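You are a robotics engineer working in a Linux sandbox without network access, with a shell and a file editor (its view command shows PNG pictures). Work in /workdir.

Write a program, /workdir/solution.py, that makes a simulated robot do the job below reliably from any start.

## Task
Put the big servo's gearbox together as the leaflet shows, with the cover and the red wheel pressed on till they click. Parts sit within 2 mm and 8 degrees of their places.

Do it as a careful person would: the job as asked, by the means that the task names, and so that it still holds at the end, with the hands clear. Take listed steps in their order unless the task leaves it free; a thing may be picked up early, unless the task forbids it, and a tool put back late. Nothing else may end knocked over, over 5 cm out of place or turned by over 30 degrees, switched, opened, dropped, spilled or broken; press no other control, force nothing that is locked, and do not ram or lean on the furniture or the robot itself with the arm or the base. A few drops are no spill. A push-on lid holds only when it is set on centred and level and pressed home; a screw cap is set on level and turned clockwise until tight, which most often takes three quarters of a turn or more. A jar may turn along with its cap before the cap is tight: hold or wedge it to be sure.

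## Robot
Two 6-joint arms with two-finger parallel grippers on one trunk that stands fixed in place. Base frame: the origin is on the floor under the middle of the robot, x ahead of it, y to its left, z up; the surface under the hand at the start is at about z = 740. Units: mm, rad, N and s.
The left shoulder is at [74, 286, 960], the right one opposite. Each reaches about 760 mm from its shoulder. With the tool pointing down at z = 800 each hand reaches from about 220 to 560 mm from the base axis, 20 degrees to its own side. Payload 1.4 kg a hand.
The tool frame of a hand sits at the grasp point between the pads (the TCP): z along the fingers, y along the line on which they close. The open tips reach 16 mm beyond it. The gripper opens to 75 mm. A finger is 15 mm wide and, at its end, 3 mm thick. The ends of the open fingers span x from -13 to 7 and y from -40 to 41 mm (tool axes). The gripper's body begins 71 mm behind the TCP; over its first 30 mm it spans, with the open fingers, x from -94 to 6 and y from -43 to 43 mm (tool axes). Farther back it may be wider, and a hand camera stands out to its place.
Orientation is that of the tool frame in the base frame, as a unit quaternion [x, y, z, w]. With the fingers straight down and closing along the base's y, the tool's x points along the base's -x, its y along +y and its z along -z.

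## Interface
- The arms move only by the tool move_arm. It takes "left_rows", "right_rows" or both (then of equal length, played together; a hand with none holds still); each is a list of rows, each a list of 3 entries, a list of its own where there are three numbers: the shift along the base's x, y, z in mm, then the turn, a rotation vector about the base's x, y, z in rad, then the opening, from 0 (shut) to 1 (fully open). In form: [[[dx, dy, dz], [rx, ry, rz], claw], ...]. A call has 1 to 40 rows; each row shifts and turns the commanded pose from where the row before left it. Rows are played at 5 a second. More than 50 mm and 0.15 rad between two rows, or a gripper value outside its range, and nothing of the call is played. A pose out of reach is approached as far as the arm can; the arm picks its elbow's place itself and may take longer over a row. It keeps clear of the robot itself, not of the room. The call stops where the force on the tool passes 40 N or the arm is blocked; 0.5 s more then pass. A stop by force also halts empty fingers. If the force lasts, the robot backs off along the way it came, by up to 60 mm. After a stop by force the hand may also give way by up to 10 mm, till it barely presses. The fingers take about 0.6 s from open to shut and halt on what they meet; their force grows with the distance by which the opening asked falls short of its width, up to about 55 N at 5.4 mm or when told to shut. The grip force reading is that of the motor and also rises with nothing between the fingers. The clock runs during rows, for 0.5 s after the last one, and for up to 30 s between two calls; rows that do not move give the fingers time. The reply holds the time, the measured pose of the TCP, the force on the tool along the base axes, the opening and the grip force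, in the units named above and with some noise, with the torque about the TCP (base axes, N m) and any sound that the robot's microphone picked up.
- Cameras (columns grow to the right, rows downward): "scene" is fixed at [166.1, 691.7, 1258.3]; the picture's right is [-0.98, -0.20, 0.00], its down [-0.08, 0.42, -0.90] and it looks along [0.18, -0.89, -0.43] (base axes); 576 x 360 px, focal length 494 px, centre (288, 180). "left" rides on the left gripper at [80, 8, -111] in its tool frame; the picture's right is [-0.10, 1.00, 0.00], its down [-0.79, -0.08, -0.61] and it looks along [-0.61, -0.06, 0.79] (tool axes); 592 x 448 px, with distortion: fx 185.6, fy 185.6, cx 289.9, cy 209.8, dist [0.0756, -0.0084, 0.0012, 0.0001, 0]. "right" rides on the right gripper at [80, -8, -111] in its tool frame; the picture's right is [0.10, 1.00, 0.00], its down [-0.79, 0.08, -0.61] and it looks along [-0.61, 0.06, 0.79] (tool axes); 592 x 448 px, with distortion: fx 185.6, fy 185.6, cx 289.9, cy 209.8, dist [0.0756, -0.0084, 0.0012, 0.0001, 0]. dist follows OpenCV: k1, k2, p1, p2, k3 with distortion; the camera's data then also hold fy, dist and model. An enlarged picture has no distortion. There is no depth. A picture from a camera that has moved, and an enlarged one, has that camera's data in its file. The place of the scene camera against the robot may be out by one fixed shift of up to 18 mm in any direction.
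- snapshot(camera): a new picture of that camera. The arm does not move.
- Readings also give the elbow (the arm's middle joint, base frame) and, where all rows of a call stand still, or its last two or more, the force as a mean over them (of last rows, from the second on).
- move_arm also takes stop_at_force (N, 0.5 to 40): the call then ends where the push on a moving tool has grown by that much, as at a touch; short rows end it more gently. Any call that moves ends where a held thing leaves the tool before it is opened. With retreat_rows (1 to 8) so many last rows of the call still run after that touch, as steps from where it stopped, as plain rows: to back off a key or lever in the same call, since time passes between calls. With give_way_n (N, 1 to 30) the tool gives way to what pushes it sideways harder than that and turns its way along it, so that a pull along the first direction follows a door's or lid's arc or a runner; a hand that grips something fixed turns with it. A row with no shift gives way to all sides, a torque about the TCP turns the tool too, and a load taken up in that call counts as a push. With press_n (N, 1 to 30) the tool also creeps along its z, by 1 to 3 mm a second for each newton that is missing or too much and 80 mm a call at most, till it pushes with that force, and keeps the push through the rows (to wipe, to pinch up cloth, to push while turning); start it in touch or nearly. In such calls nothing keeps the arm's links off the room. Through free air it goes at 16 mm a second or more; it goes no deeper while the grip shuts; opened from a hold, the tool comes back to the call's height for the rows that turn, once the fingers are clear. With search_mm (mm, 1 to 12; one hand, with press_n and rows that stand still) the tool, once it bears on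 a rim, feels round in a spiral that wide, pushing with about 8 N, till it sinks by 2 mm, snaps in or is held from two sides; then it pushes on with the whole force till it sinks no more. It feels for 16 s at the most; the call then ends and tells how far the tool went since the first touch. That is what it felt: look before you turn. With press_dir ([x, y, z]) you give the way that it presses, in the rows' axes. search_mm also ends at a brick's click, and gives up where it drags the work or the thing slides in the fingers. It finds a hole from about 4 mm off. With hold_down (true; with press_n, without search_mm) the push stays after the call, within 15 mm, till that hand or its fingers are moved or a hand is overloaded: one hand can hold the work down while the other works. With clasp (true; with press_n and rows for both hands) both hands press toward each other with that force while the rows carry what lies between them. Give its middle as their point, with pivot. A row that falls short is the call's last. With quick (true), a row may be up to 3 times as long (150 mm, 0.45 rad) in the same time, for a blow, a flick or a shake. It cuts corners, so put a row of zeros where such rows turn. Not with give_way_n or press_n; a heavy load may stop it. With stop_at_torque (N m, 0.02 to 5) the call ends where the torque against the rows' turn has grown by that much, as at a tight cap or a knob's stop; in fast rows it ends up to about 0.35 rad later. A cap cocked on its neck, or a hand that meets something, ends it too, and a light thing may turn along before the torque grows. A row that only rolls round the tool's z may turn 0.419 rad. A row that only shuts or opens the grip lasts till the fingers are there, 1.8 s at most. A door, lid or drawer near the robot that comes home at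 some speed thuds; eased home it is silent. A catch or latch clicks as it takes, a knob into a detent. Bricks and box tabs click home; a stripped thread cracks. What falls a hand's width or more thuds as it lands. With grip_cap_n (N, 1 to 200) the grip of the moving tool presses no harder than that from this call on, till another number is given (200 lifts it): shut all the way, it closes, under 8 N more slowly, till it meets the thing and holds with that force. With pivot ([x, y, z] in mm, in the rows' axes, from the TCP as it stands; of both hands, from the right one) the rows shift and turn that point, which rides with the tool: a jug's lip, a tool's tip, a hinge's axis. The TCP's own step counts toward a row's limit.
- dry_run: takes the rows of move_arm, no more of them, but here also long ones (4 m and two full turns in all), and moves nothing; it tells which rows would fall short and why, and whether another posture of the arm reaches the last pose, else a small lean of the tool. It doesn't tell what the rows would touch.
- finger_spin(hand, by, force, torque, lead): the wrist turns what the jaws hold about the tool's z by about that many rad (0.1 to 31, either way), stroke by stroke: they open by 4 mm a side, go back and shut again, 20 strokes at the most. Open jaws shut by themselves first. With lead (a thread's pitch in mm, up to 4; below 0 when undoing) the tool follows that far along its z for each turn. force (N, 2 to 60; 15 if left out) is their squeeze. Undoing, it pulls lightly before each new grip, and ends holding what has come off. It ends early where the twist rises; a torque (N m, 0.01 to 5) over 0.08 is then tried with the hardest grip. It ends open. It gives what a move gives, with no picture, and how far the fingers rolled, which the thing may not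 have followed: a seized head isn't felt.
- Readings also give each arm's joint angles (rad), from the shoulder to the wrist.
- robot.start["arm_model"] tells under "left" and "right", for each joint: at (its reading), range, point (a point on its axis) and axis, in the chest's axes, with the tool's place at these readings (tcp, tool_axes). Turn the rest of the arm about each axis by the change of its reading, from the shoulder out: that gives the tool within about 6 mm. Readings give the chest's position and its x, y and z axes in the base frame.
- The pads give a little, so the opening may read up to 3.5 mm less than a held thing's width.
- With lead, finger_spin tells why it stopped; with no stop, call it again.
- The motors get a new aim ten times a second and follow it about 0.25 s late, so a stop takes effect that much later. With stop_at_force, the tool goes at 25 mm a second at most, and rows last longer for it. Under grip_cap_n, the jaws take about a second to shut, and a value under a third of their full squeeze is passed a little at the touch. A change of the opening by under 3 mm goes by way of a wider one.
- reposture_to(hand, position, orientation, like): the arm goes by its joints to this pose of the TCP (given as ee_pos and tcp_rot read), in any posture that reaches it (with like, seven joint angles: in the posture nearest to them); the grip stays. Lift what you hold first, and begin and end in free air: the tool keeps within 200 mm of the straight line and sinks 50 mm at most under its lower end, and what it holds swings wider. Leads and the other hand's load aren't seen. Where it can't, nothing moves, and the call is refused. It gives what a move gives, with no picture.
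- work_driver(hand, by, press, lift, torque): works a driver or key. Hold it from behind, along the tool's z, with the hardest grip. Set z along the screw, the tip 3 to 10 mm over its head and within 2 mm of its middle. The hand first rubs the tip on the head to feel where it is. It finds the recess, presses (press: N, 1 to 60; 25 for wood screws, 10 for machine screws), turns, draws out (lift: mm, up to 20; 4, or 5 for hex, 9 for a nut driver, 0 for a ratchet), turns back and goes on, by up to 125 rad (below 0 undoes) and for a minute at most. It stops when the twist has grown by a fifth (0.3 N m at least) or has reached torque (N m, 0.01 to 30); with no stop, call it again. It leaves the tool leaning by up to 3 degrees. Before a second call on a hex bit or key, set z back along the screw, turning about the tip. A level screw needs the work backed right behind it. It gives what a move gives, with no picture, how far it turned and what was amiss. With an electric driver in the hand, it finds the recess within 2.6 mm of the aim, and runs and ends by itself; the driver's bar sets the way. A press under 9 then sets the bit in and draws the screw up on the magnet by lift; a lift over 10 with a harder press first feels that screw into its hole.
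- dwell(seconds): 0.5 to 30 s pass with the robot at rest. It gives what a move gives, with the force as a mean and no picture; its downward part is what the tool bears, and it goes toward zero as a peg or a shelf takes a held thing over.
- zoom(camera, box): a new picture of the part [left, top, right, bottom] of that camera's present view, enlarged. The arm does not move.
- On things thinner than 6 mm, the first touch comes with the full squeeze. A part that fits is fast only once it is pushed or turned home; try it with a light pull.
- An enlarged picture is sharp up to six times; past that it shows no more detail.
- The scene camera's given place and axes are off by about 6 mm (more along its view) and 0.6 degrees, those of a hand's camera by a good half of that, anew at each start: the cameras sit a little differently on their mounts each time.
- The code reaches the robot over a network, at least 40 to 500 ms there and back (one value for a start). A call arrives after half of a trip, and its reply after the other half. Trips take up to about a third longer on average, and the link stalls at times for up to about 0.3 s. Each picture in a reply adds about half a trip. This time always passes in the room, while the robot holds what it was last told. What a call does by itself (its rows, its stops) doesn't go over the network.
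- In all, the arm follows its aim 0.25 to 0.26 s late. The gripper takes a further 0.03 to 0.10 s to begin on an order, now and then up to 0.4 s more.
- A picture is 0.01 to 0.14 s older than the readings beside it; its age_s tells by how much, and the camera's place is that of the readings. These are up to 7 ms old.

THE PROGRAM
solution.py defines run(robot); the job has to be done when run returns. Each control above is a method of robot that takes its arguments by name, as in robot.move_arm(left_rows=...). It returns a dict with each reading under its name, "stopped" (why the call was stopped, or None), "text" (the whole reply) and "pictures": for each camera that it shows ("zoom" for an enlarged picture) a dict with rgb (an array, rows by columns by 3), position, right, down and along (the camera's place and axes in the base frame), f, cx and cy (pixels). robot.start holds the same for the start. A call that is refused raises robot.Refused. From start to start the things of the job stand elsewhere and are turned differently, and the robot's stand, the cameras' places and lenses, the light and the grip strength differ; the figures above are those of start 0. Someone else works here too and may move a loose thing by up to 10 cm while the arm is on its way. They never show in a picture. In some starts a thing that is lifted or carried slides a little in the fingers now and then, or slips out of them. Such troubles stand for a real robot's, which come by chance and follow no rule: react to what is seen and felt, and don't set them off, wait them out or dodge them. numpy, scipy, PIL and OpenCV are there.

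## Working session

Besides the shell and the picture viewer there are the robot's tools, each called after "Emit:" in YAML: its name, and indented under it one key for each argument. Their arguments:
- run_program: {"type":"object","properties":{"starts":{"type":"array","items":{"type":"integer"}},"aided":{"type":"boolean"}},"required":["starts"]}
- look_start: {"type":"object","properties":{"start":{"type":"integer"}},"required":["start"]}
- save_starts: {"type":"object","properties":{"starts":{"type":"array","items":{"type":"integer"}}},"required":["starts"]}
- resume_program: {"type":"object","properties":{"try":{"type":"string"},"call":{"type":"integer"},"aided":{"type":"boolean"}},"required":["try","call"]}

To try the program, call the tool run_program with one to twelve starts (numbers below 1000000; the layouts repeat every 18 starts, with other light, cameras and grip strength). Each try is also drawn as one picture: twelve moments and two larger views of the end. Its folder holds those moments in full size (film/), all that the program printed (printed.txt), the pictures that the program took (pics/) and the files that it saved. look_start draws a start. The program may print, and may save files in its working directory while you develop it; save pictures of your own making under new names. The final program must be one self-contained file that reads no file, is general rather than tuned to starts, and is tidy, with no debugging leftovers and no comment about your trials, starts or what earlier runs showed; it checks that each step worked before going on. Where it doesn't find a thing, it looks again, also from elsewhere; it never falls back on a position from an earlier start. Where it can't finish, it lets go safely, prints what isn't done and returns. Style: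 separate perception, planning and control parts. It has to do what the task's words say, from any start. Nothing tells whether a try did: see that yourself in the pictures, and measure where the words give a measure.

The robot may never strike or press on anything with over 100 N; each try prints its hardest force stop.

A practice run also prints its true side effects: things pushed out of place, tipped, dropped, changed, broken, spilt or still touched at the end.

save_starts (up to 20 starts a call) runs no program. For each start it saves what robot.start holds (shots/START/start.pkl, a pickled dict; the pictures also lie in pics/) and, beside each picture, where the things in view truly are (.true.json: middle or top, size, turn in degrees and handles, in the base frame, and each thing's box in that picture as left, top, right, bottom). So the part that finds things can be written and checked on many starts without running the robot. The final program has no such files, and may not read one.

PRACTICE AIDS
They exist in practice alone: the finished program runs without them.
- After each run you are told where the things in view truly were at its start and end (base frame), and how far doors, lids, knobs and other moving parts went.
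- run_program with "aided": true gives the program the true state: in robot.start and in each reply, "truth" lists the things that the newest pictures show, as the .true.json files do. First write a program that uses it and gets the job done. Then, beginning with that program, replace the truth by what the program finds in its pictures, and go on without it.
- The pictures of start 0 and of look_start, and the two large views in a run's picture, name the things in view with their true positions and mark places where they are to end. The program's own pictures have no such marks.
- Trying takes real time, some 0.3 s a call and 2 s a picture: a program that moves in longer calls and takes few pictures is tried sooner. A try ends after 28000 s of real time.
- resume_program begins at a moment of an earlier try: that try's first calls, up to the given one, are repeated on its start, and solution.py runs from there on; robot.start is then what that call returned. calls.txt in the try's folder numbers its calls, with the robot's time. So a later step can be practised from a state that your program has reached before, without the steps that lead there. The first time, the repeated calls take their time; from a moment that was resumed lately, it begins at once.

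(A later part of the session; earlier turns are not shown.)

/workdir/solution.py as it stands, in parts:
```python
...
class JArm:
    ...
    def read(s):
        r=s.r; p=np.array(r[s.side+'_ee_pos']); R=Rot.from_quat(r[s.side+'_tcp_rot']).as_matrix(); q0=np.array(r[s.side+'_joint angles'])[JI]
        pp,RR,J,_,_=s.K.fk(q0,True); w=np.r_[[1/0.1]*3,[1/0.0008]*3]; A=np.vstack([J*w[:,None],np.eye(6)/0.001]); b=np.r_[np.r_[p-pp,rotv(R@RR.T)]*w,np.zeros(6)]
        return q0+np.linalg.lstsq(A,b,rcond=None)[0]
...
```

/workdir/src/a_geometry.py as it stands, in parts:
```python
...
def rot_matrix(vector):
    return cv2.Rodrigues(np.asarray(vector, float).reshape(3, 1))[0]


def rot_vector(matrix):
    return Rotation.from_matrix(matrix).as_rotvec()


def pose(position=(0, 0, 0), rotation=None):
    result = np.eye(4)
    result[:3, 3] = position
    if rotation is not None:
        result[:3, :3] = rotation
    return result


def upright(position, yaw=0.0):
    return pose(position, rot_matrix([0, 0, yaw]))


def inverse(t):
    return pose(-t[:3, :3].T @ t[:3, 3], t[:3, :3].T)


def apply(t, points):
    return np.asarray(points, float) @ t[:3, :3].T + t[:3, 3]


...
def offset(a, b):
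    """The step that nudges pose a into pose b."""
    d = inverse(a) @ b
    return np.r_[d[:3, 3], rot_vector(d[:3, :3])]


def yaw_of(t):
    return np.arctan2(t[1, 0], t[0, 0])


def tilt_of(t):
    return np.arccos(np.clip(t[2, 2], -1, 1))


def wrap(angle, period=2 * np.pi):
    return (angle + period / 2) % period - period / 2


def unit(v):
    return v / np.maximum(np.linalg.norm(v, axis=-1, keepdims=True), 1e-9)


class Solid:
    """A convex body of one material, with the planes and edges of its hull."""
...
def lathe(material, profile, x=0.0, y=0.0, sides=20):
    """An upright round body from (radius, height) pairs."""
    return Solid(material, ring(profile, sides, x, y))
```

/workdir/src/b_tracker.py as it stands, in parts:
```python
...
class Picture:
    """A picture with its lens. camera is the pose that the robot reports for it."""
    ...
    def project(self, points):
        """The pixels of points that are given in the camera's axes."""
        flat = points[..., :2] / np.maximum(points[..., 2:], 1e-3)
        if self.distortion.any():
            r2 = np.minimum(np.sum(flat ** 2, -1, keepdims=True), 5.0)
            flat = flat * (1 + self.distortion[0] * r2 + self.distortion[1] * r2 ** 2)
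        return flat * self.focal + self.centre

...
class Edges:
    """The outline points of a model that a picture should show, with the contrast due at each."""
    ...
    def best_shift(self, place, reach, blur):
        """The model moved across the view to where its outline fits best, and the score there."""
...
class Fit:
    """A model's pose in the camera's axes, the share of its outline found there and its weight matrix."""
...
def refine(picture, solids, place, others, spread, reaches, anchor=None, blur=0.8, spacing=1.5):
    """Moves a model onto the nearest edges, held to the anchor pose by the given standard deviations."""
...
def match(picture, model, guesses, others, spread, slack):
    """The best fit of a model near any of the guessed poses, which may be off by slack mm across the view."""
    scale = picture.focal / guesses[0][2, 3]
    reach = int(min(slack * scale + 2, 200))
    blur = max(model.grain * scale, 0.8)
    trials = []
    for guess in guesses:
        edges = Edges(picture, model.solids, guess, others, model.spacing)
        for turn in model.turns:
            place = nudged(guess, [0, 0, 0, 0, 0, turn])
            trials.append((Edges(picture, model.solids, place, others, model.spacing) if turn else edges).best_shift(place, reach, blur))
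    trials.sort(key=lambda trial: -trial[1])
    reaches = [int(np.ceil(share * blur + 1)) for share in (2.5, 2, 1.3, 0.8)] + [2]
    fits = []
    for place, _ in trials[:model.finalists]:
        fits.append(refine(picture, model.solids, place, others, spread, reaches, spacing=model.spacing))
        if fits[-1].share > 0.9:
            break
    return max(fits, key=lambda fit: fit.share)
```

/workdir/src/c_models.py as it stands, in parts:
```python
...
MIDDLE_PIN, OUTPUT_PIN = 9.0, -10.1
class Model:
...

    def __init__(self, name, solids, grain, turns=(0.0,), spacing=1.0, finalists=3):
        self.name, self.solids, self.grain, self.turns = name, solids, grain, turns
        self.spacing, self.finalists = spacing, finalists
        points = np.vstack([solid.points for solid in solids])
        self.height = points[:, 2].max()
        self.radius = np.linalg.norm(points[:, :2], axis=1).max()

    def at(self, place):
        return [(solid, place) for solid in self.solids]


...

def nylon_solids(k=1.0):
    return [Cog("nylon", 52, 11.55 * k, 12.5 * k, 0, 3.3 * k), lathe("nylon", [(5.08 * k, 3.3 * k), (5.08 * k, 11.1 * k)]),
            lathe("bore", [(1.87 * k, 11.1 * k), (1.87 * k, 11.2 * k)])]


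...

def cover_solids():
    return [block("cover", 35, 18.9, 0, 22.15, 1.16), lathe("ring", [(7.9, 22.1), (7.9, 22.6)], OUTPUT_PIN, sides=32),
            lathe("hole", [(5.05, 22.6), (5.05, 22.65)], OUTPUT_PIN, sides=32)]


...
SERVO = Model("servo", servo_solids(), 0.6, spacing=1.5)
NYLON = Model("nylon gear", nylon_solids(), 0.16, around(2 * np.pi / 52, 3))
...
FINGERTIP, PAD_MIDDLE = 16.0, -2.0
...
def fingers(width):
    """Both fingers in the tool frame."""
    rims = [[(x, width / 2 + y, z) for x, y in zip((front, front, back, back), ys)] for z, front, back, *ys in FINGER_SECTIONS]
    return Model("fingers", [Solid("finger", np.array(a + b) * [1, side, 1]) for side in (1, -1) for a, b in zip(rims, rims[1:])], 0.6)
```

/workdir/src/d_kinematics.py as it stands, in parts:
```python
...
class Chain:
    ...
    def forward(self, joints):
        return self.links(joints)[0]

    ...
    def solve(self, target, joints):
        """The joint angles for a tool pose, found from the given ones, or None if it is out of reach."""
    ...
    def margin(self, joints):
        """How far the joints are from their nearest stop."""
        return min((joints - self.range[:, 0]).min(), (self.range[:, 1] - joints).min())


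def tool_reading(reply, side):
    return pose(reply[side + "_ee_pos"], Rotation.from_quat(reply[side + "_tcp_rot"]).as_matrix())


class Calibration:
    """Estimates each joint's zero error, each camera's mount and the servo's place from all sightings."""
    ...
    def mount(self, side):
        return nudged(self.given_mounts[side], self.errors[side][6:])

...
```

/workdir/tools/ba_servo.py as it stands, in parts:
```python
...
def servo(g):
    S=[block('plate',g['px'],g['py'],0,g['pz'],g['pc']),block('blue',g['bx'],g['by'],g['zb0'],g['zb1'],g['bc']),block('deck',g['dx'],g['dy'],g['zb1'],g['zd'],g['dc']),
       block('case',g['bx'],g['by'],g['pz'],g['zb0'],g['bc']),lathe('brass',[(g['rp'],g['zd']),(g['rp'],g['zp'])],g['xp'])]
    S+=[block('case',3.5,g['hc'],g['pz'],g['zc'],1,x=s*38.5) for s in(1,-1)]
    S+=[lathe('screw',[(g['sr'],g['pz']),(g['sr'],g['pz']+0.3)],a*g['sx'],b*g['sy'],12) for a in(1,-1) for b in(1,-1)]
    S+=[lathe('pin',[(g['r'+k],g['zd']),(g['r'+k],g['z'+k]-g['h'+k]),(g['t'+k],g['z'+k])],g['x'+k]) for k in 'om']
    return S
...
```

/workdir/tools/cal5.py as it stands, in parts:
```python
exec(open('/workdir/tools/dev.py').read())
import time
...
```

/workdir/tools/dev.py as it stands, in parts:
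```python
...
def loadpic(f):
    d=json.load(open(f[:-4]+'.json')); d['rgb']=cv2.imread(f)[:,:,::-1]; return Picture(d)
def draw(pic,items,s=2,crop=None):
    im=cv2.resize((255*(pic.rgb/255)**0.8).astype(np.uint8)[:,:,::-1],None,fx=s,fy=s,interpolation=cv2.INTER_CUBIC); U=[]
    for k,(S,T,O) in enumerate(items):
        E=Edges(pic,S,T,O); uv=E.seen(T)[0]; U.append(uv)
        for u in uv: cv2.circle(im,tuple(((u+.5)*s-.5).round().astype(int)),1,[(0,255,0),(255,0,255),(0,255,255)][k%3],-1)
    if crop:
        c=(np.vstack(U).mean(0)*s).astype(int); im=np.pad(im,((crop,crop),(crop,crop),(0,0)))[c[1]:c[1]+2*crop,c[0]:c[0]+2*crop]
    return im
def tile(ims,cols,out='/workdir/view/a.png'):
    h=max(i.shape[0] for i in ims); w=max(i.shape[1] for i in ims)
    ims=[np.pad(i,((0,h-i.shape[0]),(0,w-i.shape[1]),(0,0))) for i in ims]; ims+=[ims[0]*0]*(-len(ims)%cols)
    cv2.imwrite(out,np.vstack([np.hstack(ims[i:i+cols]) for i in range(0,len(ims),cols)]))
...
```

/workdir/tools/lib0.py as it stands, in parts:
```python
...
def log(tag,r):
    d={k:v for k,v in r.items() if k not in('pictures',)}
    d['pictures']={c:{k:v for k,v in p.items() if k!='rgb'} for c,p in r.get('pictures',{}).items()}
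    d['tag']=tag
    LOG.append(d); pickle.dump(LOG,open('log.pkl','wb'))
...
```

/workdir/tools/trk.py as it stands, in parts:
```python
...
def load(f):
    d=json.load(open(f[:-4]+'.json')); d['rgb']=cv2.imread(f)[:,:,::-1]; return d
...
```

```bash
cd /workdir && python3 - <<'EOF'
s=open('src/c_models.py').read()
a=s.index('def nylon_solids'); b=s.index('def cover_solids')
s=s[:a]+'''def nylon_solids():
    return [Cog("nylon", 52, 12.18, 13.19, 0, 3.6), lathe("nylon", [(5.36, 3.6), (5.36, 11.85)]),
            lathe("bore", [(1.97, 11.85), (1.97, 11.95)])]


def brass_solids():
    return [Cog("brass", 50, 13.26, 14.24, 5.0, 10.5, 0.55, 0.4), lathe("brass", [(4.37, 0), (4.37, 20.7)]),
            lathe("pin", [(3.43, 20.7), (3.43, 25.0), (2.1, 27.2)])]


'''+s[b:]
open('src/c_models.py','w').write(s)
EOF
cat > src/f_arm.py <<'EOF'


# ======================================================================================
# Control: one arm with its gripper
# ======================================================================================

FULL_OPENING = 75.0
DOWN = np.diag([-1.0, 1.0, -1.0])


def hand_pose(position, yaw, pitch=0.0):
    """Fingers down, with the wrist on the side that yaw points to. pitch swings the tips toward the camera."""
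    return pose(position, rot_matrix([0, 0, yaw]) @ rot_matrix([0, pitch, 0]) @ DOWN)


class Unreachable(Exception):
    pass


class Arm:
    """Moves an arm in the calibrated frame. aim holds the joint angles that were last commanded."""

    FRICTION = np.array([0.005, 0.025, 0.022, 0.013, 0.012, 0.012])
    SHAKE = np.array([1, 1, -1, 1, 1, 1])

    def __init__(self, robot, side, calibration):
        self.robot, self.side, self.calibration = robot, side, calibration
        self.chain = calibration.chains[side]
        self.aim = self.chain.home.copy()
        self.bias = np.zeros(6)
        self.opening = FULL_OPENING
        self.note(robot.start)

    def note(self, reply):
        rough = np.array(reply[self.side + "_joint angles"])[JOINTS]
        exact = self.chain.solve(tool_reading(reply, self.side), rough)
        self.joints = rough if exact is None else exact
        self.width = reply[self.side + "_grip_width"]
        self.force = np.array(reply.get(self.side + "_mean force", reply[self.side + "_wrist_force"]), float)
        self.reply = reply

    @property
    def tool(self):
        return self.calibration.tool(self.side, self.joints)

    @property
    def camera(self):
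        return self.calibration.camera(self.side, self.joints)

    def joints_for(self, target, near=None):
        """The joint readings at which the tool is at target, or None."""
        zeros = self.calibration.zeros(self.side)
        if near is None:
            near = self.natural(target)
        joints = self.chain.solve(target, near + zeros)
        return None if joints is None or self.chain.margin(joints - zeros) < 0.04 else joints - zeros

    def natural(self, target):
        """Elbow-up joint angles that face target, with the wrist turned to its yaw."""
        reach = target[:3, 3] - self.chain.points[0]
        home = self.chain.tool[:3, 3] - self.chain.points[0]
        swing = wrap(np.arctan2(reach[1], reach[0]) - np.arctan2(home[1], home[0]))
        roll = yaw_of(target) - yaw_of(self.chain.tool) - swing
        joints = np.array([self.chain.home[0] + swing * np.sign(self.chain.axes[0, 2]), 0.7, 1.4, 1.0, np.pi / 2, 0])
        joints[5] = wrap(self.chain.home[5] + roll * np.sign(self.chain.axes[5, 2]))
        return joints

    def play(self, path, opening=None, **options):
        """Commands the joint angles of path, one row each."""
        self.opening = self.opening if opening is None else float(np.clip(opening, 0, FULL_OPENING))
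        for first in range(0, len(path), 40):
            poses = [self.chain.forward(joints) for joints in [self.aim] + list(path[first:first + 40])]
            rows = [[(b[:3, 3] - a[:3, 3]).tolist(), rot_vector(b[:3, :3] @ a[:3, :3].T).tolist(), self.opening / FULL_OPENING]
                    for a, b in zip(poses, poses[1:])]
            self.note(self.robot.move_arm(**{self.side + "_rows": rows}, **options))
            self.aim = np.array(path[first + len(rows) - 1])
            if self.reply["stopped"]:
                break
        return self.reply

    def path_to(self, goal, step=30.0):
        """Joint angles that take the tool along a straight line to the goal's pose, easing in and out."""
        start, end = self.chain.forward(self.aim), self.chain.forward(goal)
        shift = end[:3, 3] - start[:3, 3]
        sweep = np.abs(goal - self.aim)
        count = int(np.ceil(1.6 * max(np.linalg.norm(shift) / step, (sweep[0] + sweep[5]) / 0.13,
                                      np.linalg.norm(offset(start, end)[3:]) / 0.13, 0.1)))
        path = []
        for share in (1 - np.cos(np.pi * np.arange(1, count + 1) / count)) / 2:
            near = self.aim + share * (goal - self.aim)
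            joints = self.chain.solve(pose(start[:3, 3] + share * shift, self.chain.forward(near)[:3, :3]), near)
            path.append(near if joints is None or self.chain.margin(joints) < 0.02 else joints)
        return path

    def goal_for(self, target):
        goal = self.joints_for(target)
        if goal is None:
            raise Unreachable(f"the {self.side} arm cannot reach {target[:3, 3].round()}")
        return goal

    def go(self, target, opening=None, step=30.0, rest=1):
        path = self.path_to(self.goal_for(target) - self.bias, step)
        return self.play(path + path[-1:] * rest, opening)

    def settle(self, target, opening=None, step=30.0):
        """Goes to target and ends with a fading shake, which leaves each joint in the middle of its friction."""
        aim = self.goal_for(target) - self.bias
        shake = [aim + self.FRICTION * self.SHAKE * sign * size for size in (1.5, 1.2, 0.9, 0.6) for sign in (1, 1, -1, -1)]
        self.play(self.path_to(aim, step) + shake + [aim] * 2, opening)
        self.bias += 0.5 * (self.joints - self.aim - self.bias)

    def grip(self, opening, rows=5, **options):
        return self.play([self.aim] * rows, opening, **options)
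EOF
cat > src/e_eyes.py <<'EOF'


# ======================================================================================
# Perception: looking at things with the hand cameras
# ======================================================================================

class View:
    """One enlarged picture, with the arm's state at that moment."""

    def __init__(self, picture, side, joints, width, calibration):
        self.picture, self.side, self.joints, self.calibration = picture, side, joints, calibration
        self.fingers = fingers(width)

    @property
    def camera(self):
        return self.calibration.camera(self.side, self.joints)

    @property
    def tool(self):
        return self.calibration.tool(self.side, self.joints)

    def fit(self, model, guesses, others, spread, slack):
        """Matches a model near any of the guessed poses. others are (model, pose) pairs that may hide it."""
        into_camera = inverse(self.camera)
        hiding = self.fingers.at(into_camera @ self.tool)
        for other, place in others:
            hiding += other.at(into_camera @ place)
        return match(self.picture, model, [into_camera @ guess for guess in guesses], hiding, spread, slack)

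    def along_sight(self, place, depths):
        """The pose moved toward or away from the camera by each of depths."""
        ray = unit(place[:3, 3] - self.camera[:3, 3])
        return [pose(ray * depth) @ place for depth in depths]


class Eyes:
    def __init__(self, robot, calibration):
        self.robot, self.calibration = robot, calibration
        self.lenses = {side: Picture(robot.start["pictures"][side]) for side in SIDES}

    def _view(self, arm, data):
        picture = Picture(data)
        joints = arm.chain.solve(picture.camera @ inverse(self.calibration.given_mounts[arm.side]), arm.joints)
        arm.joints = arm.joints if joints is None else joints
        return View(picture, arm.side, arm.joints, arm.width, self.calibration)

    def wide(self, arm):
        return self._view(arm, self.robot.snapshot(camera=arm.side)["pictures"][arm.side])

    def close(self, arm, points, border=8.0):
        """An enlarged picture that holds the given points with a border of that many mm."""
        lens = self.lenses[arm.side]
        points = apply(inverse(arm.camera), np.atleast_2d(points))
        pixels = lens.project(points)
        extent = np.ptp(pixels, axis=0) + 2 * border * lens.focal / max(points[:, 2].mean(), 50)
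        half = lens.size / 2 * np.clip((extent / lens.size).max(), 1 / 6, 0.8)
        centre = np.clip((pixels.min(0) + pixels.max(0)) / 2 + 0.5, half, lens.size - half)
        box = np.r_[centre - half, centre + half].tolist()
        return self._view(arm, self.robot.zoom(camera=arm.side, box=box)["pictures"]["zoom"])

    def learn_mount(self, arm):
        """Finds the camera's true place on the hand from the look of the open fingers."""
        corners = [[x, side * (arm.width / 2 + y), z] for side in (1, -1) for x, y, z in ((0, 3, FINGERTIP), (5, 10, -25))]
        view = self.close(arm, apply(arm.tool, corners))
        fit = match(view.picture, view.fingers, [inverse(self.calibration.mount(arm.side))], (), Calibration.SPREAD[[6, 7, 8, 9, 10, 11]], 12)
        if fit.share > 0.6:
            self.calibration.add(arm.side, view.joints, fit, False)
        return fit.share > 0.6

    def learn_servo(self, view, guesses, others=(), slack=6.0):
        """The servo's pose as this view shows it, or None. A good sighting also improves the calibration."""
        fit = view.fit(SERVO, guesses, others, (10, 10, 10, 0.06, 0.06, 0.1), slack)
        if fit.share < 0.65 or fit.count < 60:
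            return None
        self.calibration.add(view.side, view.joints, fit, True)
        return view.camera @ fit.place


def corners_of(model, place):
    points = np.vstack([solid.points for solid in model.solids])
    return apply(place, points[::2])
EOF
cat > tools/debug.py <<'EOF'


# ---- development only ----
import pickle, time as _time
np.set_printoptions(precision=2, suppress=True, linewidth=200)
_LOG = []
_match = match
_N = [0]
def match(picture, model, guesses, others, spread, slack):
    t = _time.process_time()
    fit = _match(picture, model, guesses, others, spread, slack)
    _LOG.append(dict(kind='match', call=getattr(picture, 'call', 0), model=model.name, guesses=guesses, others=[(s.material, s.points, p) for s, p in others], spread=spread, slack=slack,
                     place=fit.place, share=fit.share, count=fit.count, weight=fit.weight))
    print(f"   fit#{getattr(picture, 'call', 0)} {model.name} share {fit.share:.2f} n {fit.count} moved", offset(guesses[0], fit.place) * [1, 1, 1, 57.3, 57.3, 57.3], f"{_time.process_time() - t:.1f}s")
    return fit
_pinit = Picture.__init__
def _pinit2(self, data):
    _pinit(self, data); self.call = _N[0]
Picture.__init__ = _pinit2
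class Spy:
    def __init__(self, robot, first=0):
        self.robot = robot; self.start = robot.start; self.Refused = robot.Refused; _N[0] = first; self.truth = {}
        for t in robot.start.get('truth', []): self.truth[t['name']] = t
    def __getattr__(self, name):
        def call(**kw):
            r = getattr(self.robot, name)(**kw); _N[0] += 1
            for t in r.get('truth', []) or []: self.truth[t['name']] = t
            _LOG.append(dict(kind=name, call=_N[0], kw=kw, reply={k: v for k, v in r.items() if k != 'pictures'}))
            if r.get('stopped'): print(f"   #{_N[0]} stopped:", r['stopped'])
            for line in r['text'].splitlines():
                if any(w in line.lower() for w in ('sound', 'heard', 'click', 'thud')): print(f"   #{_N[0]} text:", line)
            return r
        return call
def flush():
    pickle.dump(_LOG, open('log.pkl', 'wb'))
def dg(a, b):
    return offset(a, b) * [1, 1, 1, 57.3, 57.3, 57.3]
EOF
cat > tools/build.sh <<'EOF'
#!/bin/bash
# build.sh [experiment.py]  -> development build;  build.sh final -> final build
cd /workdir
if [ "$1" = final ]; then cat src/[a-y]_*.py > solution.py; else cat src/[a-y]_*.py tools/debug.py $1 > solution.py; fi
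python3 -c "import ast;ast.parse(open('solution.py').read())" && wc -l solution.py
EOF
chmod +x tools/build.sh; mkdir -p exp; cat > exp/e1.py <<'EOF'

def st(a,tag):
    print(tag,f"#{_N[0]} t {a.reply['time']:.0f}",a.tool[:3,3],'e',(a.joints-a.aim)*1e3,'F',a.force,'w',a.width,a.reply[a.side+'_grasp_force'])
def heading(a,p):
    d=np.array(p)[:2]-a.chain.points[0][:2]; return np.arctan2(d[1],d[0])
def setup(robot,guess):
    C=Calibration(robot.start); E=Eyes(robot,C); A={s:Arm(robot,s,C) for s in SIDES}
    for s,sg in(('left',1),('right',-1)):
        p=[260,400*sg,980]; A[s].go(hand_pose(p,heading(A[s],p)))
    for s,sg in(('left',1),('right',-1)):
        a=A[s]; S=guess if C.servo is None else C.servo
        for k,(dy,h,pitch) in enumerate([(0,130,0),(1.0,110,0),(-1.0,100,0),(0,100,-0.35)]):
            p=S[:3,3]+[0,0,h]; a.go(hand_pose(p,heading(a,p)+dy,pitch),rest=3); st(a,'look')
            if k==0: E.learn_mount(a)
            v=E.close(a,corners_of(SERVO,S),25 if k==0 else 10); E.learn_servo(v,[S],slack=25 if k==0 else 12); S=C.servo
        print(C.errors[s]*([1e3]*6+[1]*3+[1e3]*3),S[:3,3],yaw_of(S))
        p=[260,400*sg,980]; a.go(hand_pose(p,heading(a,p)))
    return C,E,A
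def pick(E,a,M,P,yaw,tipz,opening):
    for k,h in enumerate((45,14)):
        T=hand_pose(P[:3,3]+[0,0,tipz+16+h],yaw)@pose([-PAD_MIDDLE,0,0]); a.settle(T,opening); st(a,'hover'); print(dg(T,a.tool))
        v=E.close(a,corners_of(M,P),20 if k==0 else 8); f=v.fit(M,v.along_sight(P,(0,-4,4)),(),(4,4,4,.02,.02,.1),20 if k==0 else 5); P=v.camera@f.place; print('part',P[:3,3],np.degrees(tilt_of(P)))
        P=upright(P[:3,3],yaw_of(P))
    T=hand_pose(P[:3,3]+[0,0,tipz+16],yaw)@pose([-PAD_MIDDLE,0,0])
    for i in range(5):
        e=a.goal_for(T)-a.joints
        aim=a.aim+e*(1 if i==0 else 0.9); a.play(a.path_to(aim,6)+[aim]*2); st(a,'down'); print(dg(T,a.tool))
        if abs(offset(T,a.tool)[2])<0.8: break
    v=E.close(a,corners_of(M,P),12); f=v.fit(M,v.along_sight(P,(0,)),(),(2,2,2,.02,.02,.1),4); P=v.camera@f.place
    print('before',dg(DOWNP,inverse(a.tool)@P))
    a.grip(0,7,grip_cap_n=25); st(a,'shut'); H=inverse(a.tool)@P
    v=E.close(a,corners_of(M,P),12); f=v.fit(M,v.along_sight(P,(0,)),(),(2,2,2,.02,.02,.1),4); H=inverse(v.tool)@v.camera@f.place; print('held',dg(DOWNP,H))
    a.go(pose([0,0,110])@T,step=15,rest=3); st(a,'up'); P=a.tool@H
    v=E.close(a,corners_of(M,P),12); f=v.fit(M,v.along_sight(P,(0,)),(),(2,2,2,.02,.02,.1),4); H=inverse(v.tool)@v.camera@f.place; print('held',dg(DOWNP,H))
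    return H
DOWNP=pose(rotation=DOWN)
def run(robot):
    robot=Spy(robot)
    try:
        C,E,A=setup(robot,upright([381,-25,740],1.575)); a=A['right']; b=A['left']
        p=[366,-244,740]; H=pick(E,a,NYLON,upright(p),heading(a,p),5.2,30)
        # show the underside to the other hand
        a.go(hand_pose([380,-40,960],1.3,-0.9),rest=3); P=a.tool@H
        b.go(hand_pose([370,90,900],-1.5,-0.85),rest=3); E.wide(b); E.close(b,corners_of(NYLON,P),10)
        p=[260,400,980]; b.go(hand_pose(p,heading(b,p)))
        seat=C.servo@pose([MIDDLE_PIN,0,62+12]); yaw=heading(a,seat[:3,3])
        T=hand_pose(seat[:3,3],yaw); T=pose(seat[:3,3]-(T@H)[:3,3])@T
        a.go(pose([0,0,40])@T); a.settle(T); st(a,'over')
        v=E.close(a,np.vstack([corners_of(NYLON,a.tool@H),apply(C.servo,[[x,y,z] for x in(-35,35) for y in(-19,19) for z in(24,50)])]),4)
        S=E.learn_servo(v,[C.servo],[(NYLON,a.tool@H)]); f=v.fit(NYLON,[v.tool@H],[(SERVO,S)],(2,2,2,.02,.02,.1),3); print('rel',dg(S,v.camera@f.place))
        pickle.dump((_N[0],C.__dict__,{s:{k:v for k,v in x.__dict__.items() if k not in('robot','chain','calibration')} for s,x in A.items()},H),open('state.pkl','wb')) if 0 else None
    finally: flush()
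EOF
tools/build.sh exp/e1.py
```

```text
827 solution.py
```

Emit:
run_program:
  starts: [0]
  aided: true

```text
start 0: the program crashed; ended at 18 s after 5 calls; force stops 0; side effects: none; picture: runs/010_start0/film.png
truly, at the start (base frame, mm): nylon gear middle [366.0, -244.0, 746.0], turned -35.0 degrees; output gear middle [247.0, 86.0, 753.0], turned -68.0 degrees; gear cover middle [244.0, -28.0, 751.0], turned 28.0 degrees; servo wheel middle [459.0, -116.0, 745.0], turned -132.0 degrees; new propeller middle [345.0, -350.0, 746.0], turned 0.0 degrees; spinner nut middle [280.0, -415.0, 755.0], turned -90.0 degrees; cracked propeller middle [215.0, -490.0, 746.0], turned -90.0 degrees; leaflet middle [659.0, -6.0, 873.0], turned -103.0 degrees
truly, at the end (base frame, mm): nylon gear middle [366.0, -244.0, 746.0], turned -35.0 degrees; output gear middle [247.0, 86.0, 753.0], turned -68.0 degrees; gear cover middle [244.0, -28.0, 751.0], turned 28.0 degrees; servo wheel middle [459.0, -116.0, 745.0], turned -132.0 degrees; spinner nut middle [280.0, -415.0, 755.0], turned -90.0 degrees; new propeller middle [345.0, -350.0, 746.0], turned 0.0 degrees; cracked propeller middle [215.0, -490.0, 746.0], turned -90.0 degrees; leaflet middle [659.0, -6.0, 873.0], turned -103.0 degrees; scrap tray middle [335.0, -695.0, 752.0], turned -90.0 degrees; leaflet middle [634.0, -520.0, 873.0], turned -90.0 degrees
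look #3 t 16 [382.8 -24.8 877.1] e [ -7.41 -19.33   5.92  -3.08  -8.24  13.73] F [-3.51  3.83 -1.01] w 75.0 0.0
   fit#4 fingers share 0.90 n 253 moved [ 0.81  0.9   3.38  0.1   0.01 -0.1 ] 0.1s
   fit#5 servo share 0.55 n 564 moved [-3.86  6.05  1.17  2.1   0.95  2.03] 0.5s
Traceback (most recent call last):
  File "solution.py", line 815, in run
    C,E,A=setup(robot,upright([381,-25,740],1.575)); a=A['right']; b=A['left']
          ~~~~~^^^^^^^^^^^^^^^^^^^^^^^^^^^^^^^^^^^^
  File "solution.py", line 788, in setup
    p=S[:3,3]+[0,0,h]; a.go(hand_pose(p,heading(a,p)+dy,pitch),rest=3); st(a,'look')
      ~^^^^^^
TypeError: 'NoneType' object is not subscriptable
```

```bash
cd /workdir && cat >> tools/dev.py <<'EOF'
def runlog(d):
    d=glob.glob(f'/workdir/runs/{d}*')[0]; return d,pickle.load(open(d+'/log.pkl','rb'))
_SC={}
def solid_of(m,p):
    k=(m,p.tobytes())
    if k not in _SC: _SC[k]=Solid(m,p)
    return _SC[k]
def model_of(name):
    return [m for m in globals().values() if isinstance(m,Model) and m.name==name][0]
def replay(d,e):
    pic=loadpic(glob.glob(f"{d}/pics/{e['call']:03d}_*.png")[0]); O=[(solid_of(m,p),T) for m,p,T in e['others']]
    return pic,O
EOF
python3 - <<'EOF'
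exec(open('/workdir/tools/dev.py').read())
import time
d,L=runlog('010'); e=[e for e in L if e['kind']=='match'][-1]; pic,O=replay(d,e); g=e['guesses'][0]
T,sc=Edges(pic,SERVO.solids,g,O,1.5).best_shift(g,90,2.3); print(sc)
ims=[draw(pic,[(SERVO.solids,T,O)],1.5)]
for R in([7,6,4,3,2],[14,10,7,5,3,2],[20,14,14,10,7,5,3,2]):
    t=time.time(); f=refine(pic,SERVO.solids,T,O,e['spread'],R); print(f.share,offset(g,f.place)*[1,1,1,57,57,57],time.time()-t)
ims+=[draw(pic,[(SERVO.solids,f.place,O)],1.5)]; tile(ims,2)
EOF
```

```text
Traceback (most recent call last):
  File "<stdin>", line 3, in <module>
  File "<string>", line 57, in replay
IndexError: list index out of range
```

View /workdir/view/a.png

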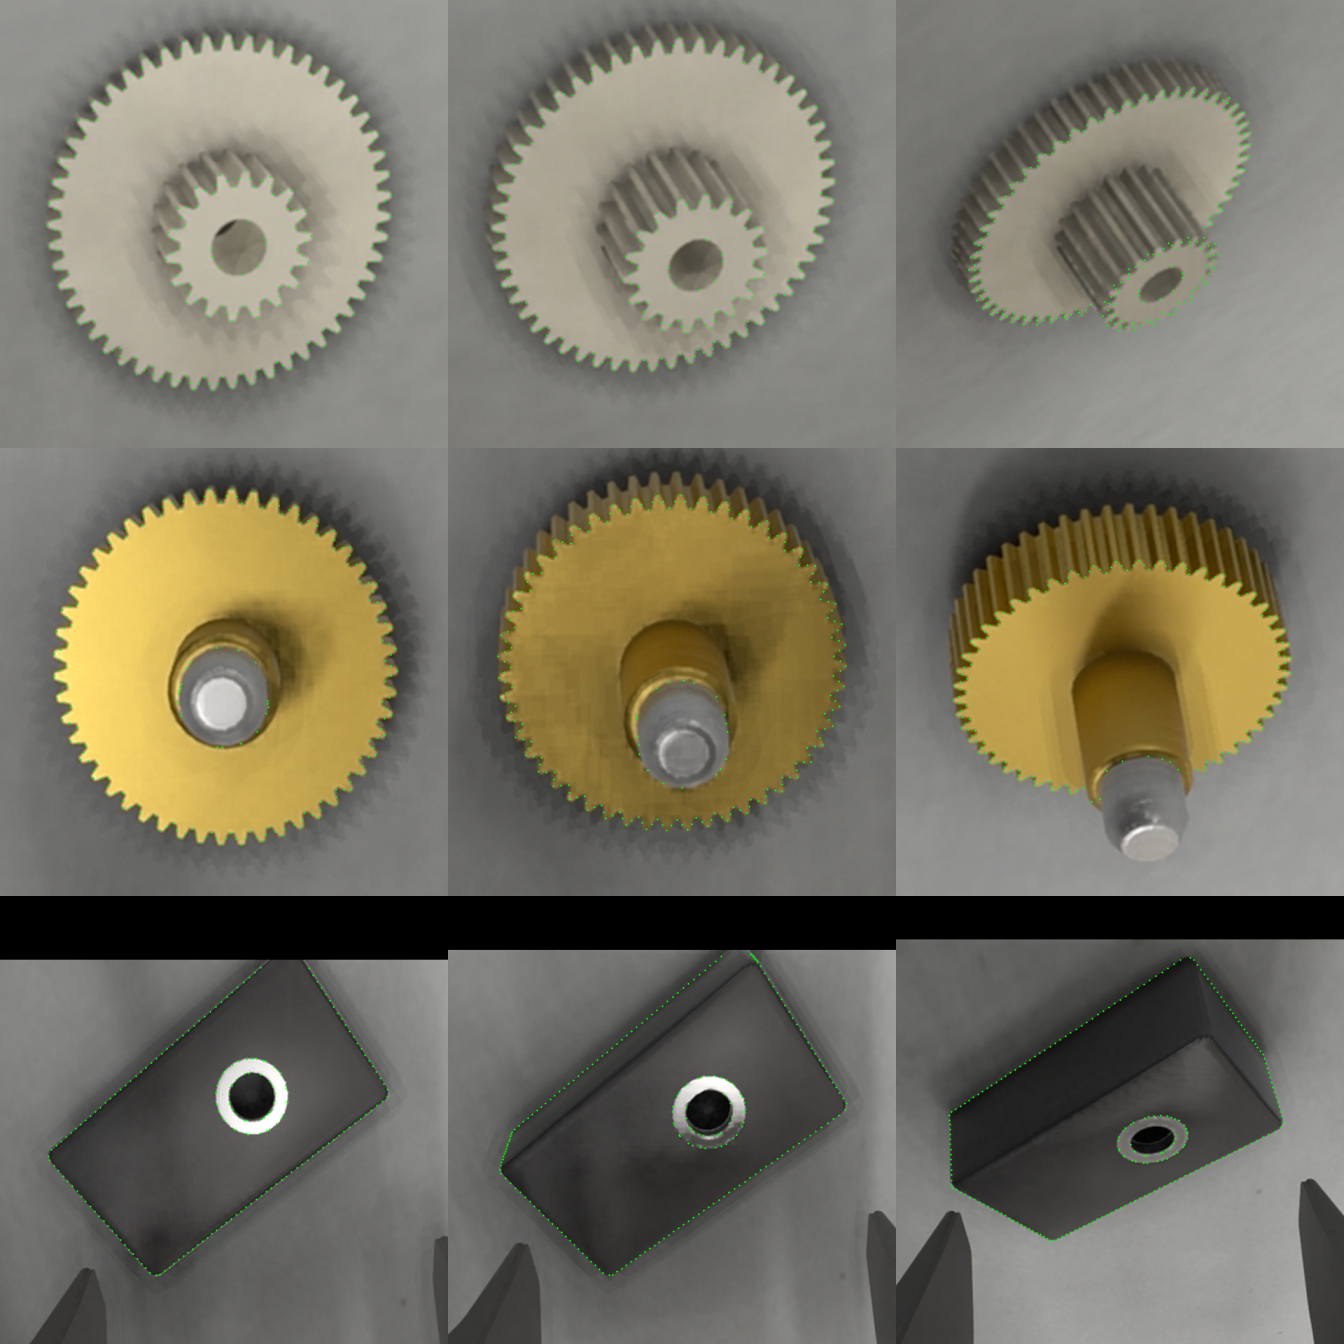

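```bash
cd /workdir && ls runs/010_start0/pics; cat runs/010_start0/calls.txt; head -12 runs/009_start0/calls.txt; ls runs/009_start0/pics | head -20
```

```text
000_left.json
000_left.png
000_right.json
000_right.png
000_scene.json
000_scene.png
006_zoom.json
006_zoom.png
007_zoom.json
007_zoom.png
1 6.0 s move_arm
2 9.7 s move_arm
3 16.3 s move_arm
4 16.7 s zoom
5 17.5 s zoom
1 1.4 s move_arm
2 4.0 s move_arm
3 6.3 s move_arm
4 8.5 s move_arm
5 8.9 s zoom
6 9.5 s snapshot
7 12.0 s move_arm
8 12.5 s zoom
9 15.0 s move_arm
10 15.4 s zoom
11 17.9 s move_arm
12 18.2 s zoom
000_left.json
000_left.png
000_right.json
000_right.png
000_scene.json
000_scene.png
006_zoom.json
006_zoom.png
007_left.json
007_left.png
010_zoom.json
010_zoom.png
012_zoom.json
012_zoom.png
015_zoom.json
015_zoom.png
016_left.json
016_left.png
018_zoom.json
018_zoom.png
```

```bash
cd /workdir && python3 - <<'EOF'
s=open('tools/dev.py').read()
a=s.index('def runlog')
s=s[:a]+'''class Run:
    def __init__(s,d):
        s.d=glob.glob(f'/workdir/runs/{d}*')[0]; s.L=pickle.load(open(s.d+'/log.pkl','rb'))
        f=sorted([x for x in glob.glob(s.d+'/pics/*.png') if not x.split('/')[-1].startswith('000_')],key=lambda x:int(x.split('/')[-1].split('_')[0]))
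        calls=[e['call'] for e in s.L if e['kind'] in('zoom','snapshot')]
        s.files=dict(zip(calls,f[-len(calls):])); s.M=[e for e in s.L if e['kind']=='match']
    def pic(s,call): return loadpic(s.files[call])
    def replay(s,e): return s.pic(e['call']),[(solid_of(m,p),T) for m,p,T in e['others']]
    def overlay(s,call,sc=1.5,crop=None):
        items=[]
        for e in s.M:
            if e['call']==call and e['model']!='fingers': items.append((model_of(e['model']).solids,e['place'],s.replay(e)[1]))
        im=draw(s.pic(call),items,sc,crop if items else None); cv2.putText(im,str(call),(4,16),0,0.6,(0,255,255),1); return im
_SC={}
def solid_of(m,p):
    k=(m,p.tobytes())
    if k not in _SC: _SC[k]=Solid(m,p)
    return _SC[k]
def model_of(name):
    return [m for m in globals().values() if isinstance(m,Model) and m.name==name][0]
'''
open('tools/dev.py','w').write(s)
EOF
cat > tools/ov.py <<'EOF'
exec(open('/workdir/tools/dev.py').read())
R=Run(sys.argv[1]); cols=int(sys.argv[2]); sc=float(sys.argv[3])
calls=[int(c) for c in sys.argv[4:]] or list(R.files)
tile([R.overlay(c,sc) for c in calls],cols)
EOF
python3 - <<'EOF'
exec(open('/workdir/tools/dev.py').read())
import time
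R=Run('010'); e=R.M[-1]; pic,O=R.replay(e); g=e['guesses'][0]
T,sc=Edges(pic,SERVO.solids,g,O,1.5).best_shift(g,90,2.3); print(sc)
ims=[draw(pic,[(SERVO.solids,T,O)],1.5)]
for R in([7,6,4,3,2],[14,10,7,5,3,2],[20,14,14,10,7,5,3,2]):
    t=time.time(); f=refine(pic,SERVO.solids,T,O,e['spread'],R); print(f.share,offset(g,f.place)*[1,1,1,57,57,57],time.time()-t)
ims+=[draw(pic,[(SERVO.solids,f.place,O)],1.5)]; tile(ims,2)
EOF
```

```text
0.45399007
0.9469026548672567 [-4.25  7.75  1.48  4.14  1.36  2.77] 0.3255577087402344
0.9504424778761061 [-4.24  7.76  1.49  4.14  1.36  2.77] 0.3751342296600342
0.952212389380531 [-4.23  7.76  1.52  4.14  1.35  2.77] 0.505220890045166
```

View /workdir/view/a.png

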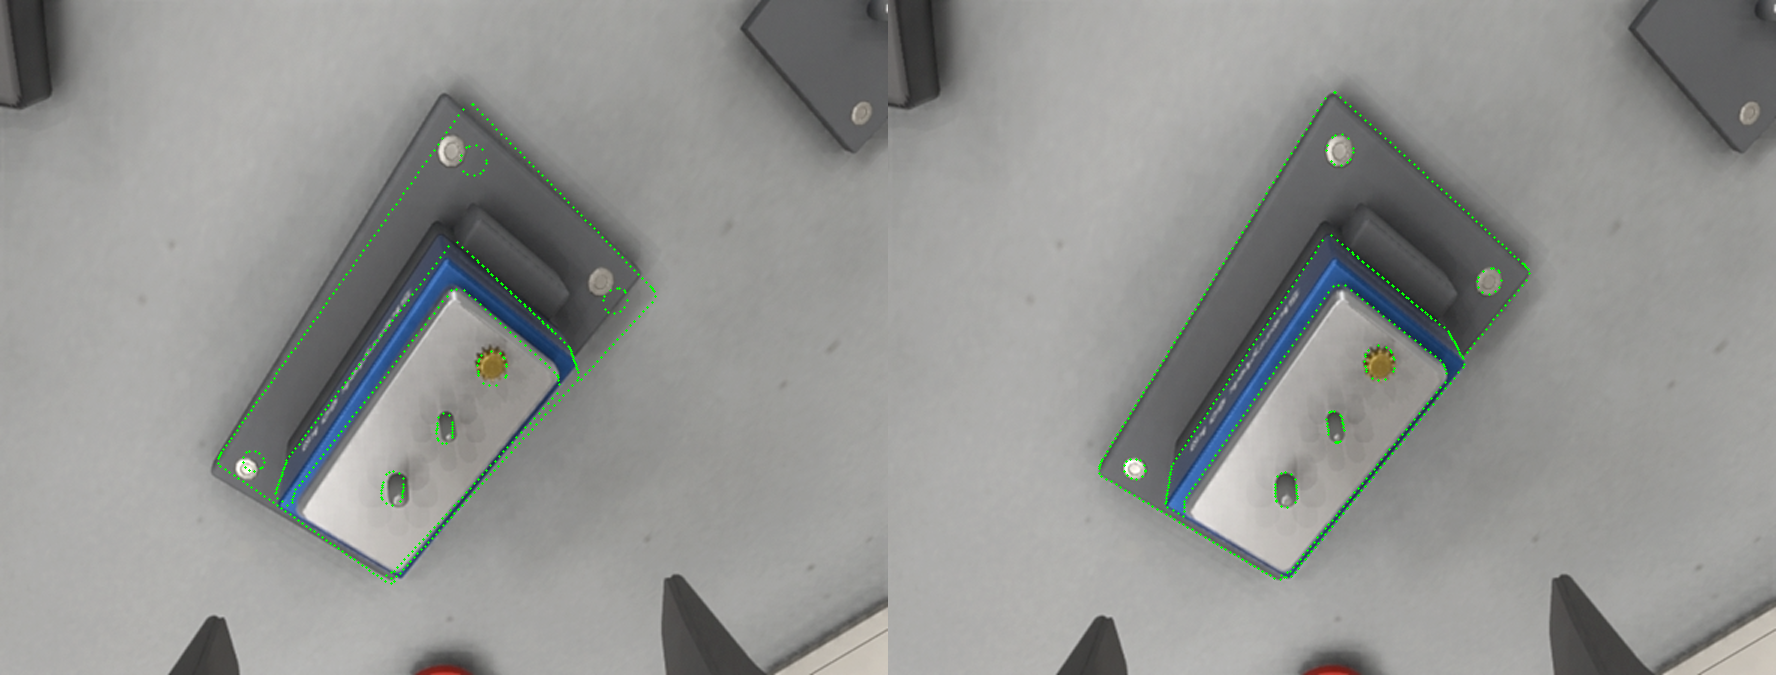

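```bash
cd /workdir && python3 - <<'EOF'
s=open('src/b_tracker.py').read()
a=s.index("    reaches = [int(np.ceil(share")
s=s[:a]+'''    near = [int(np.ceil(share * blur + 1)) for share in (2.5, 2, 1.3, 0.8)] + [2]
    far = [3 * near[0], 2 * near[0]] + near
    best = Fit(trials[0][0])
    for place, reaches in [(trials[0][0], near), (trials[0][0], far)] + [(place, near) for place, _ in trials[1:3]]:
        fit = refine(picture, model.solids, place, others, spread, reaches, spacing=model.spacing)
        best = fit if fit.share > best.share else best
        if best.share > 0.87:
            break
    return best
'''
open('src/b_tracker.py','w').write(s)
s=open('src/c_models.py').read()
s=s.replace(", finalists=3","").replace("        self.spacing, self.finalists = spacing, finalists\n","").replace("self.grain, self.turns = name, solids, grain, turns","self.grain, self.turns, self.spacing = name, solids, grain, turns, spacing")
open('src/c_models.py','w').write(s)
EOF
tools/build.sh exp/e1.py
```

```text
828 solution.py
```

Emit:
run_program:
  starts: [0]
  aided: true

```text
start 0: the program ran to its end; ended at 140 s after 44 calls; force stops 0; side effects: sv first is still touched; picture: runs/011_start0/film.png
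truly, at the start (base frame, mm): nylon gear middle [366.0, -244.0, 746.0], turned -35.0 degrees; output gear middle [247.0, 86.0, 753.0], turned -68.0 degrees; gear cover middle [244.0, -28.0, 751.0], turned 28.0 degrees; servo wheel middle [459.0, -116.0, 745.0], turned -132.0 degrees; new propeller middle [345.0, -350.0, 746.0], turned 0.0 degrees; spinner nut middle [280.0, -415.0, 755.0], turned -90.0 degrees; cracked propeller middle [215.0, -490.0, 746.0], turned -90.0 degrees; leaflet middle [659.0, -6.0, 873.0], turned -103.0 degrees
truly, at the end (base frame, mm): nylon gear middle [384.0, -20.0, 814.0], turned -4.0 degrees; output gear middle [247.0, 86.0, 753.0], turned -68.0 degrees; gear cover middle [244.0, -28.0, 751.0], turned 28.0 degrees; servo wheel middle [459.0, -116.0, 745.0], turned -132.0 degrees; leaflet middle [659.0, -6.0, 873.0], turned -103.0 degrees; new propeller middle [345.0, -350.0, 746.0], turned 0.0 degrees; spinner nut middle [280.0, -415.0, 755.0], turned -90.0 degrees
98  1.26 -0.45 -0.02 -0.32 -0.07] 0.3s
[ -8.35 -20.04  43.88  -4.28  16.05   0.88  -2.33   0.48   2.11   0.19  -6.96  -1.49] [380.21 -34.94 740.28] 1.563544792353084
hover #23 t 84 [ 362.33 -245.46  805.64] e [-2.92 -1.26  5.6  -0.37 -0.57  0.54] F [ 0.8 -0.5  0.4] w 30.2 0.1
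[ 1.88 -0.78  0.56 -0.03  0.23  0.2 ]
   fit#24 nylon gear share 1.00 n 221 moved [-12.    -5.53   0.3   -0.42   0.5    1.44] 0.9s
part [ 354.   -249.53  740.3 ] 0.6520341975048761
hover #25 t 90 [ 351.87 -249.01  775.09] e [ 0.86  0.37  3.26 -1.69 -2.67 -4.04] F [-0.1 -0.2  0.2] w 30.2 0.0
[ 0.    0.89  0.41 -0.14 -0.   -0.38]
   fit#26 nylon gear share 1.00 n 220 moved [-0.86 -0.76 -0.   -0.49  0.61 -0.18] 0.2s
part [ 353.16 -250.31  740.3 ] 0.7831807136223146
down #27 t 93 [ 356.33 -248.66  769.36] e [  5.62 -20.42  -7.52  13.65   0.43  -2.49] F [-0.57  0.16  0.76] w 30.2 0.0
[-5.42  1.06 -7.86  0.06 -0.91 -0.26]
down #28 t 95 [ 352.71 -250.4   763.42] e [  5.6  -28.81  -1.35   5.62   0.91  -2.65] F [-0.11  0.37  1.13] w 30.2 0.1
[-1.54 -0.   -1.93  0.04 -0.68 -0.03]
down #29 t 97 [ 349.9  -250.87  759.52] e [  5.36 -22.61   1.06   2.33   0.1   -3.54] F [-0.99 -0.14  0.91] w 30.2 0.1
[ 1.3   0.04  1.98 -0.05  0.24 -0.04]
down #30 t 98 [ 349.69 -251.06  759.62] e [  4.72 -18.86   4.76  -1.39  -0.59  -4.82] F [-1.57 -0.05  0.65] w 30.2 0.1
[ 1.54 -0.11  1.88 -0.05  0.24 -0.04]
down #31 t 100 [ 350.   -251.05  759.62] e [  3.73 -14.22   6.88  -4.44  -1.26  -4.45] F [-1.07  0.26  0.59] w 30.2 0.2
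[ 1.24 -0.16  1.88 -0.05  0.24  0.07]
   fit#32 nylon gear share 1.00 n 219 moved [-0.33 -0.22 -0.5  -0.54  0.63 -0.08] 0.1s
before [  3.53   0.29 -19.75  -0.45   0.5   -9.08]
shut #33 t 104 [ 350.2  -251.25  759.62] e [  3.07 -13.77   6.06  -4.06  -1.28  -5.12] F [-1.06  0.41  1.3 ] w 8.1 41.5
   fit#34 nylon gear share 0.93 n 153 moved [ 0.09 -0.78  0.13 -0.65  0.03  0.45] 0.1s
held [  3.4   -0.39 -19.52  -1.12   0.58  -8.59]
up #35 t 109 [ 346.05 -251.89  860.69] e [ -1.63  25.61  20.41 -13.81  -2.35  -4.15] F [ 0.09 -0.02 -1.55] w 8.1 40.9
   fit#36 nylon gear share 0.75 n 153 moved [-0.18 -0.29 -0.12  0.01 -0.09 -0.07] 0.4s
held [  3.48  -0.38 -19.63  -1.1    0.52  -8.6 ]
over #43 t 139 [376.25 -28.64 830.58] e [-0.18  3.35 11.3  -7.66 -1.33  1.77] F [0.2 1.7 0.3] w 8.1 40.7
   fit#44 servo share 0.98 n 349 moved [-0.22 -0.65  0.5   0.18  0.01 -0.13] 0.4s
   fit#44 nylon gear share 0.82 n 153 moved [-0.2   0.01  0.22  0.24 -0.03  0.08] 0.6s
rel [  7.89   2.8   70.37  -0.79   0.99 -57.6 ]
```

```bash
cd /workdir && head -30 runs/011_start0/printed.txt; python3 tools/ov.py 011 3 1.08 32 34 36 39 40 41 44 2>&1 | tail -1; python3 -c "
exec(open('/workdir/tools/dev.py').read())
R=Run('011'); print(list(R.files)); tile([R.overlay(c,1.08) for c in list(R.files)[-6:]],3)"
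```

```text
look #3 t 16 [383.6 -26.  877.2] e [ -7.19 -25.43  15.75 -15.75  -8.79  15.85] F [-2.    2.34 -0.53] w 75.0 0.0
   fit#4 fingers share 0.89 n 253 moved [ 0.81  0.91  3.38  0.12  0.05 -0.09] 0.2s
   fit#5 servo share 0.96 n 565 moved [-4.21  7.8   1.56  4.14  1.41  2.75] 0.8s
look #6 t 23 [394.05 -21.47 837.55] e [  6.54  39.97 -23.69  17.73  14.88  -9.51] F [ 3.88 -3.25 -0.3 ] w 75.0 0.0
   fit#7 servo share 0.96 n 508 moved [ 3.03 -4.7   0.18  0.15  0.19  0.46] 0.4s
look #8 t 30 [404.65 -10.62 828.18] e [ -8.84  37.75 -18.43  12.29   9.47   9.12] F [ 3.56 -3.83 -0.16] w 75.0 0.1
   fit#9 servo share 0.82 n 570 moved [-5.63  3.45  0.78 -0.15  0.19 -0.18] 0.8s
look #10 t 36 [395.56 -17.64 829.11] e [  4.65  38.17 -23.54  18.99   2.82 -12.3 ] F [ 2.51 -2.94 -0.54] w 75.0 0.1
   fit#11 servo share 0.99 n 433 moved [ 0.19 -1.11  0.47  0.1   0.23  0.5 ] 0.4s
[ -1.52 -18.53  36.75 -49.86  70.74 -35.07  -0.88   2.8   -2.33   2.04   0.35   1.68] [396.33 -17.87 740.34] 1.598023596401496
look #13 t 50 [396.1 -19.6 876.6] e [ -7.03 -34.51  35.21 -18.65  -8.33  11.62] F [-3.8  -3.08 -0.73] w 74.8 0.1
   fit#14 fingers share 0.93 n 239 moved [ 2.17  3.08 -1.45 -0.33  0.05 -0.16] 0.2s
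   fit#15 servo share 0.95 n 658 moved [-3.2  12.99  0.45  0.07 -1.27 -1.14] 0.9s
look #16 t 56 [384.92 -33.83 840.68] e [ -5.53  32.11 -12.37   9.51   7.12  15.87] F [3.4  2.92 0.11] w 74.8 0.0
   fit#17 servo share 0.85 n 568 moved [ 1.89  0.31  1.76 -0.49 -0.13 -0.01] 0.9s
look #18 t 64 [378.88 -33.42 830.16] e [  4.27  35.91 -17.07  14.6    3.78 -13.63] F [ 2.62  2.2  -0.46] w 74.8 0.0
   fit#19 servo share 0.93 n 506 moved [-2.14 -3.71 -0.32 -0.14 -0.44 -0.55] 0.5s
look #20 t 69 [380.13 -39.55 831.37] e [ -7.35  32.64 -16.81  16.82   7.9   15.14] F [ 2.89  2.04 -0.65] w 74.8 0.0
   fit#21 servo share 0.98 n 432 moved [ 0.98  1.26 -0.45 -0.02 -0.32 -0.07] 0.3s
[ -8.35 -20.04  43.88  -4.28  16.05   0.88  -2.33   0.48   2.11   0.19  -6.96  -1.49] [380.21 -34.94 740.28] 1.563544792353084
hover #23 t 84 [ 362.33 -245.46  805.64] e [-2.92 -1.26  5.6  -0.37 -0.57  0.54] F [ 0.8 -0.5  0.4] w 30.2 0.1
[ 1.88 -0.78  0.56 -0.03  0.23  0.2 ]
   fit#24 nylon gear share 1.00 n 221 moved [-12.    -5.53   0.3   -0.42   0.5    1.44] 0.9s
part [ 354.   -249.53  740.3 ] 0.6520341975048761
hover #25 t 90 [ 351.87 -249.01  775.09] e [ 0.86  0.37  3.26 -1.69 -2.67 -4.04] F [-0.1 -0.2  0.2] w 30.2 0.0
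[ 0.    0.89  0.41 -0.14 -0.   -0.38]
   fit#26 nylon gear share 1.00 n 220 moved [-0.86 -0.76 -0.   -0.49  0.61 -0.18] 0.2s
part [ 353.16 -250.31  740.3 ] 0.7831807136223146
down #27 t 93 [ 356.33 -248.66  769.36] e [  5.62 -20.42  -7.52  13.65   0.43  -2.49] F [-0.57  0.16  0.76] w 30.2 0.0
[-5.42  1.06 -7.86  0.06 -0.91 -0.26]
KeyError: 41
[4, 5, 7, 9, 11, 14, 15, 17, 19, 21, 24, 26, 32, 34, 36, 39, 40, 44]
```

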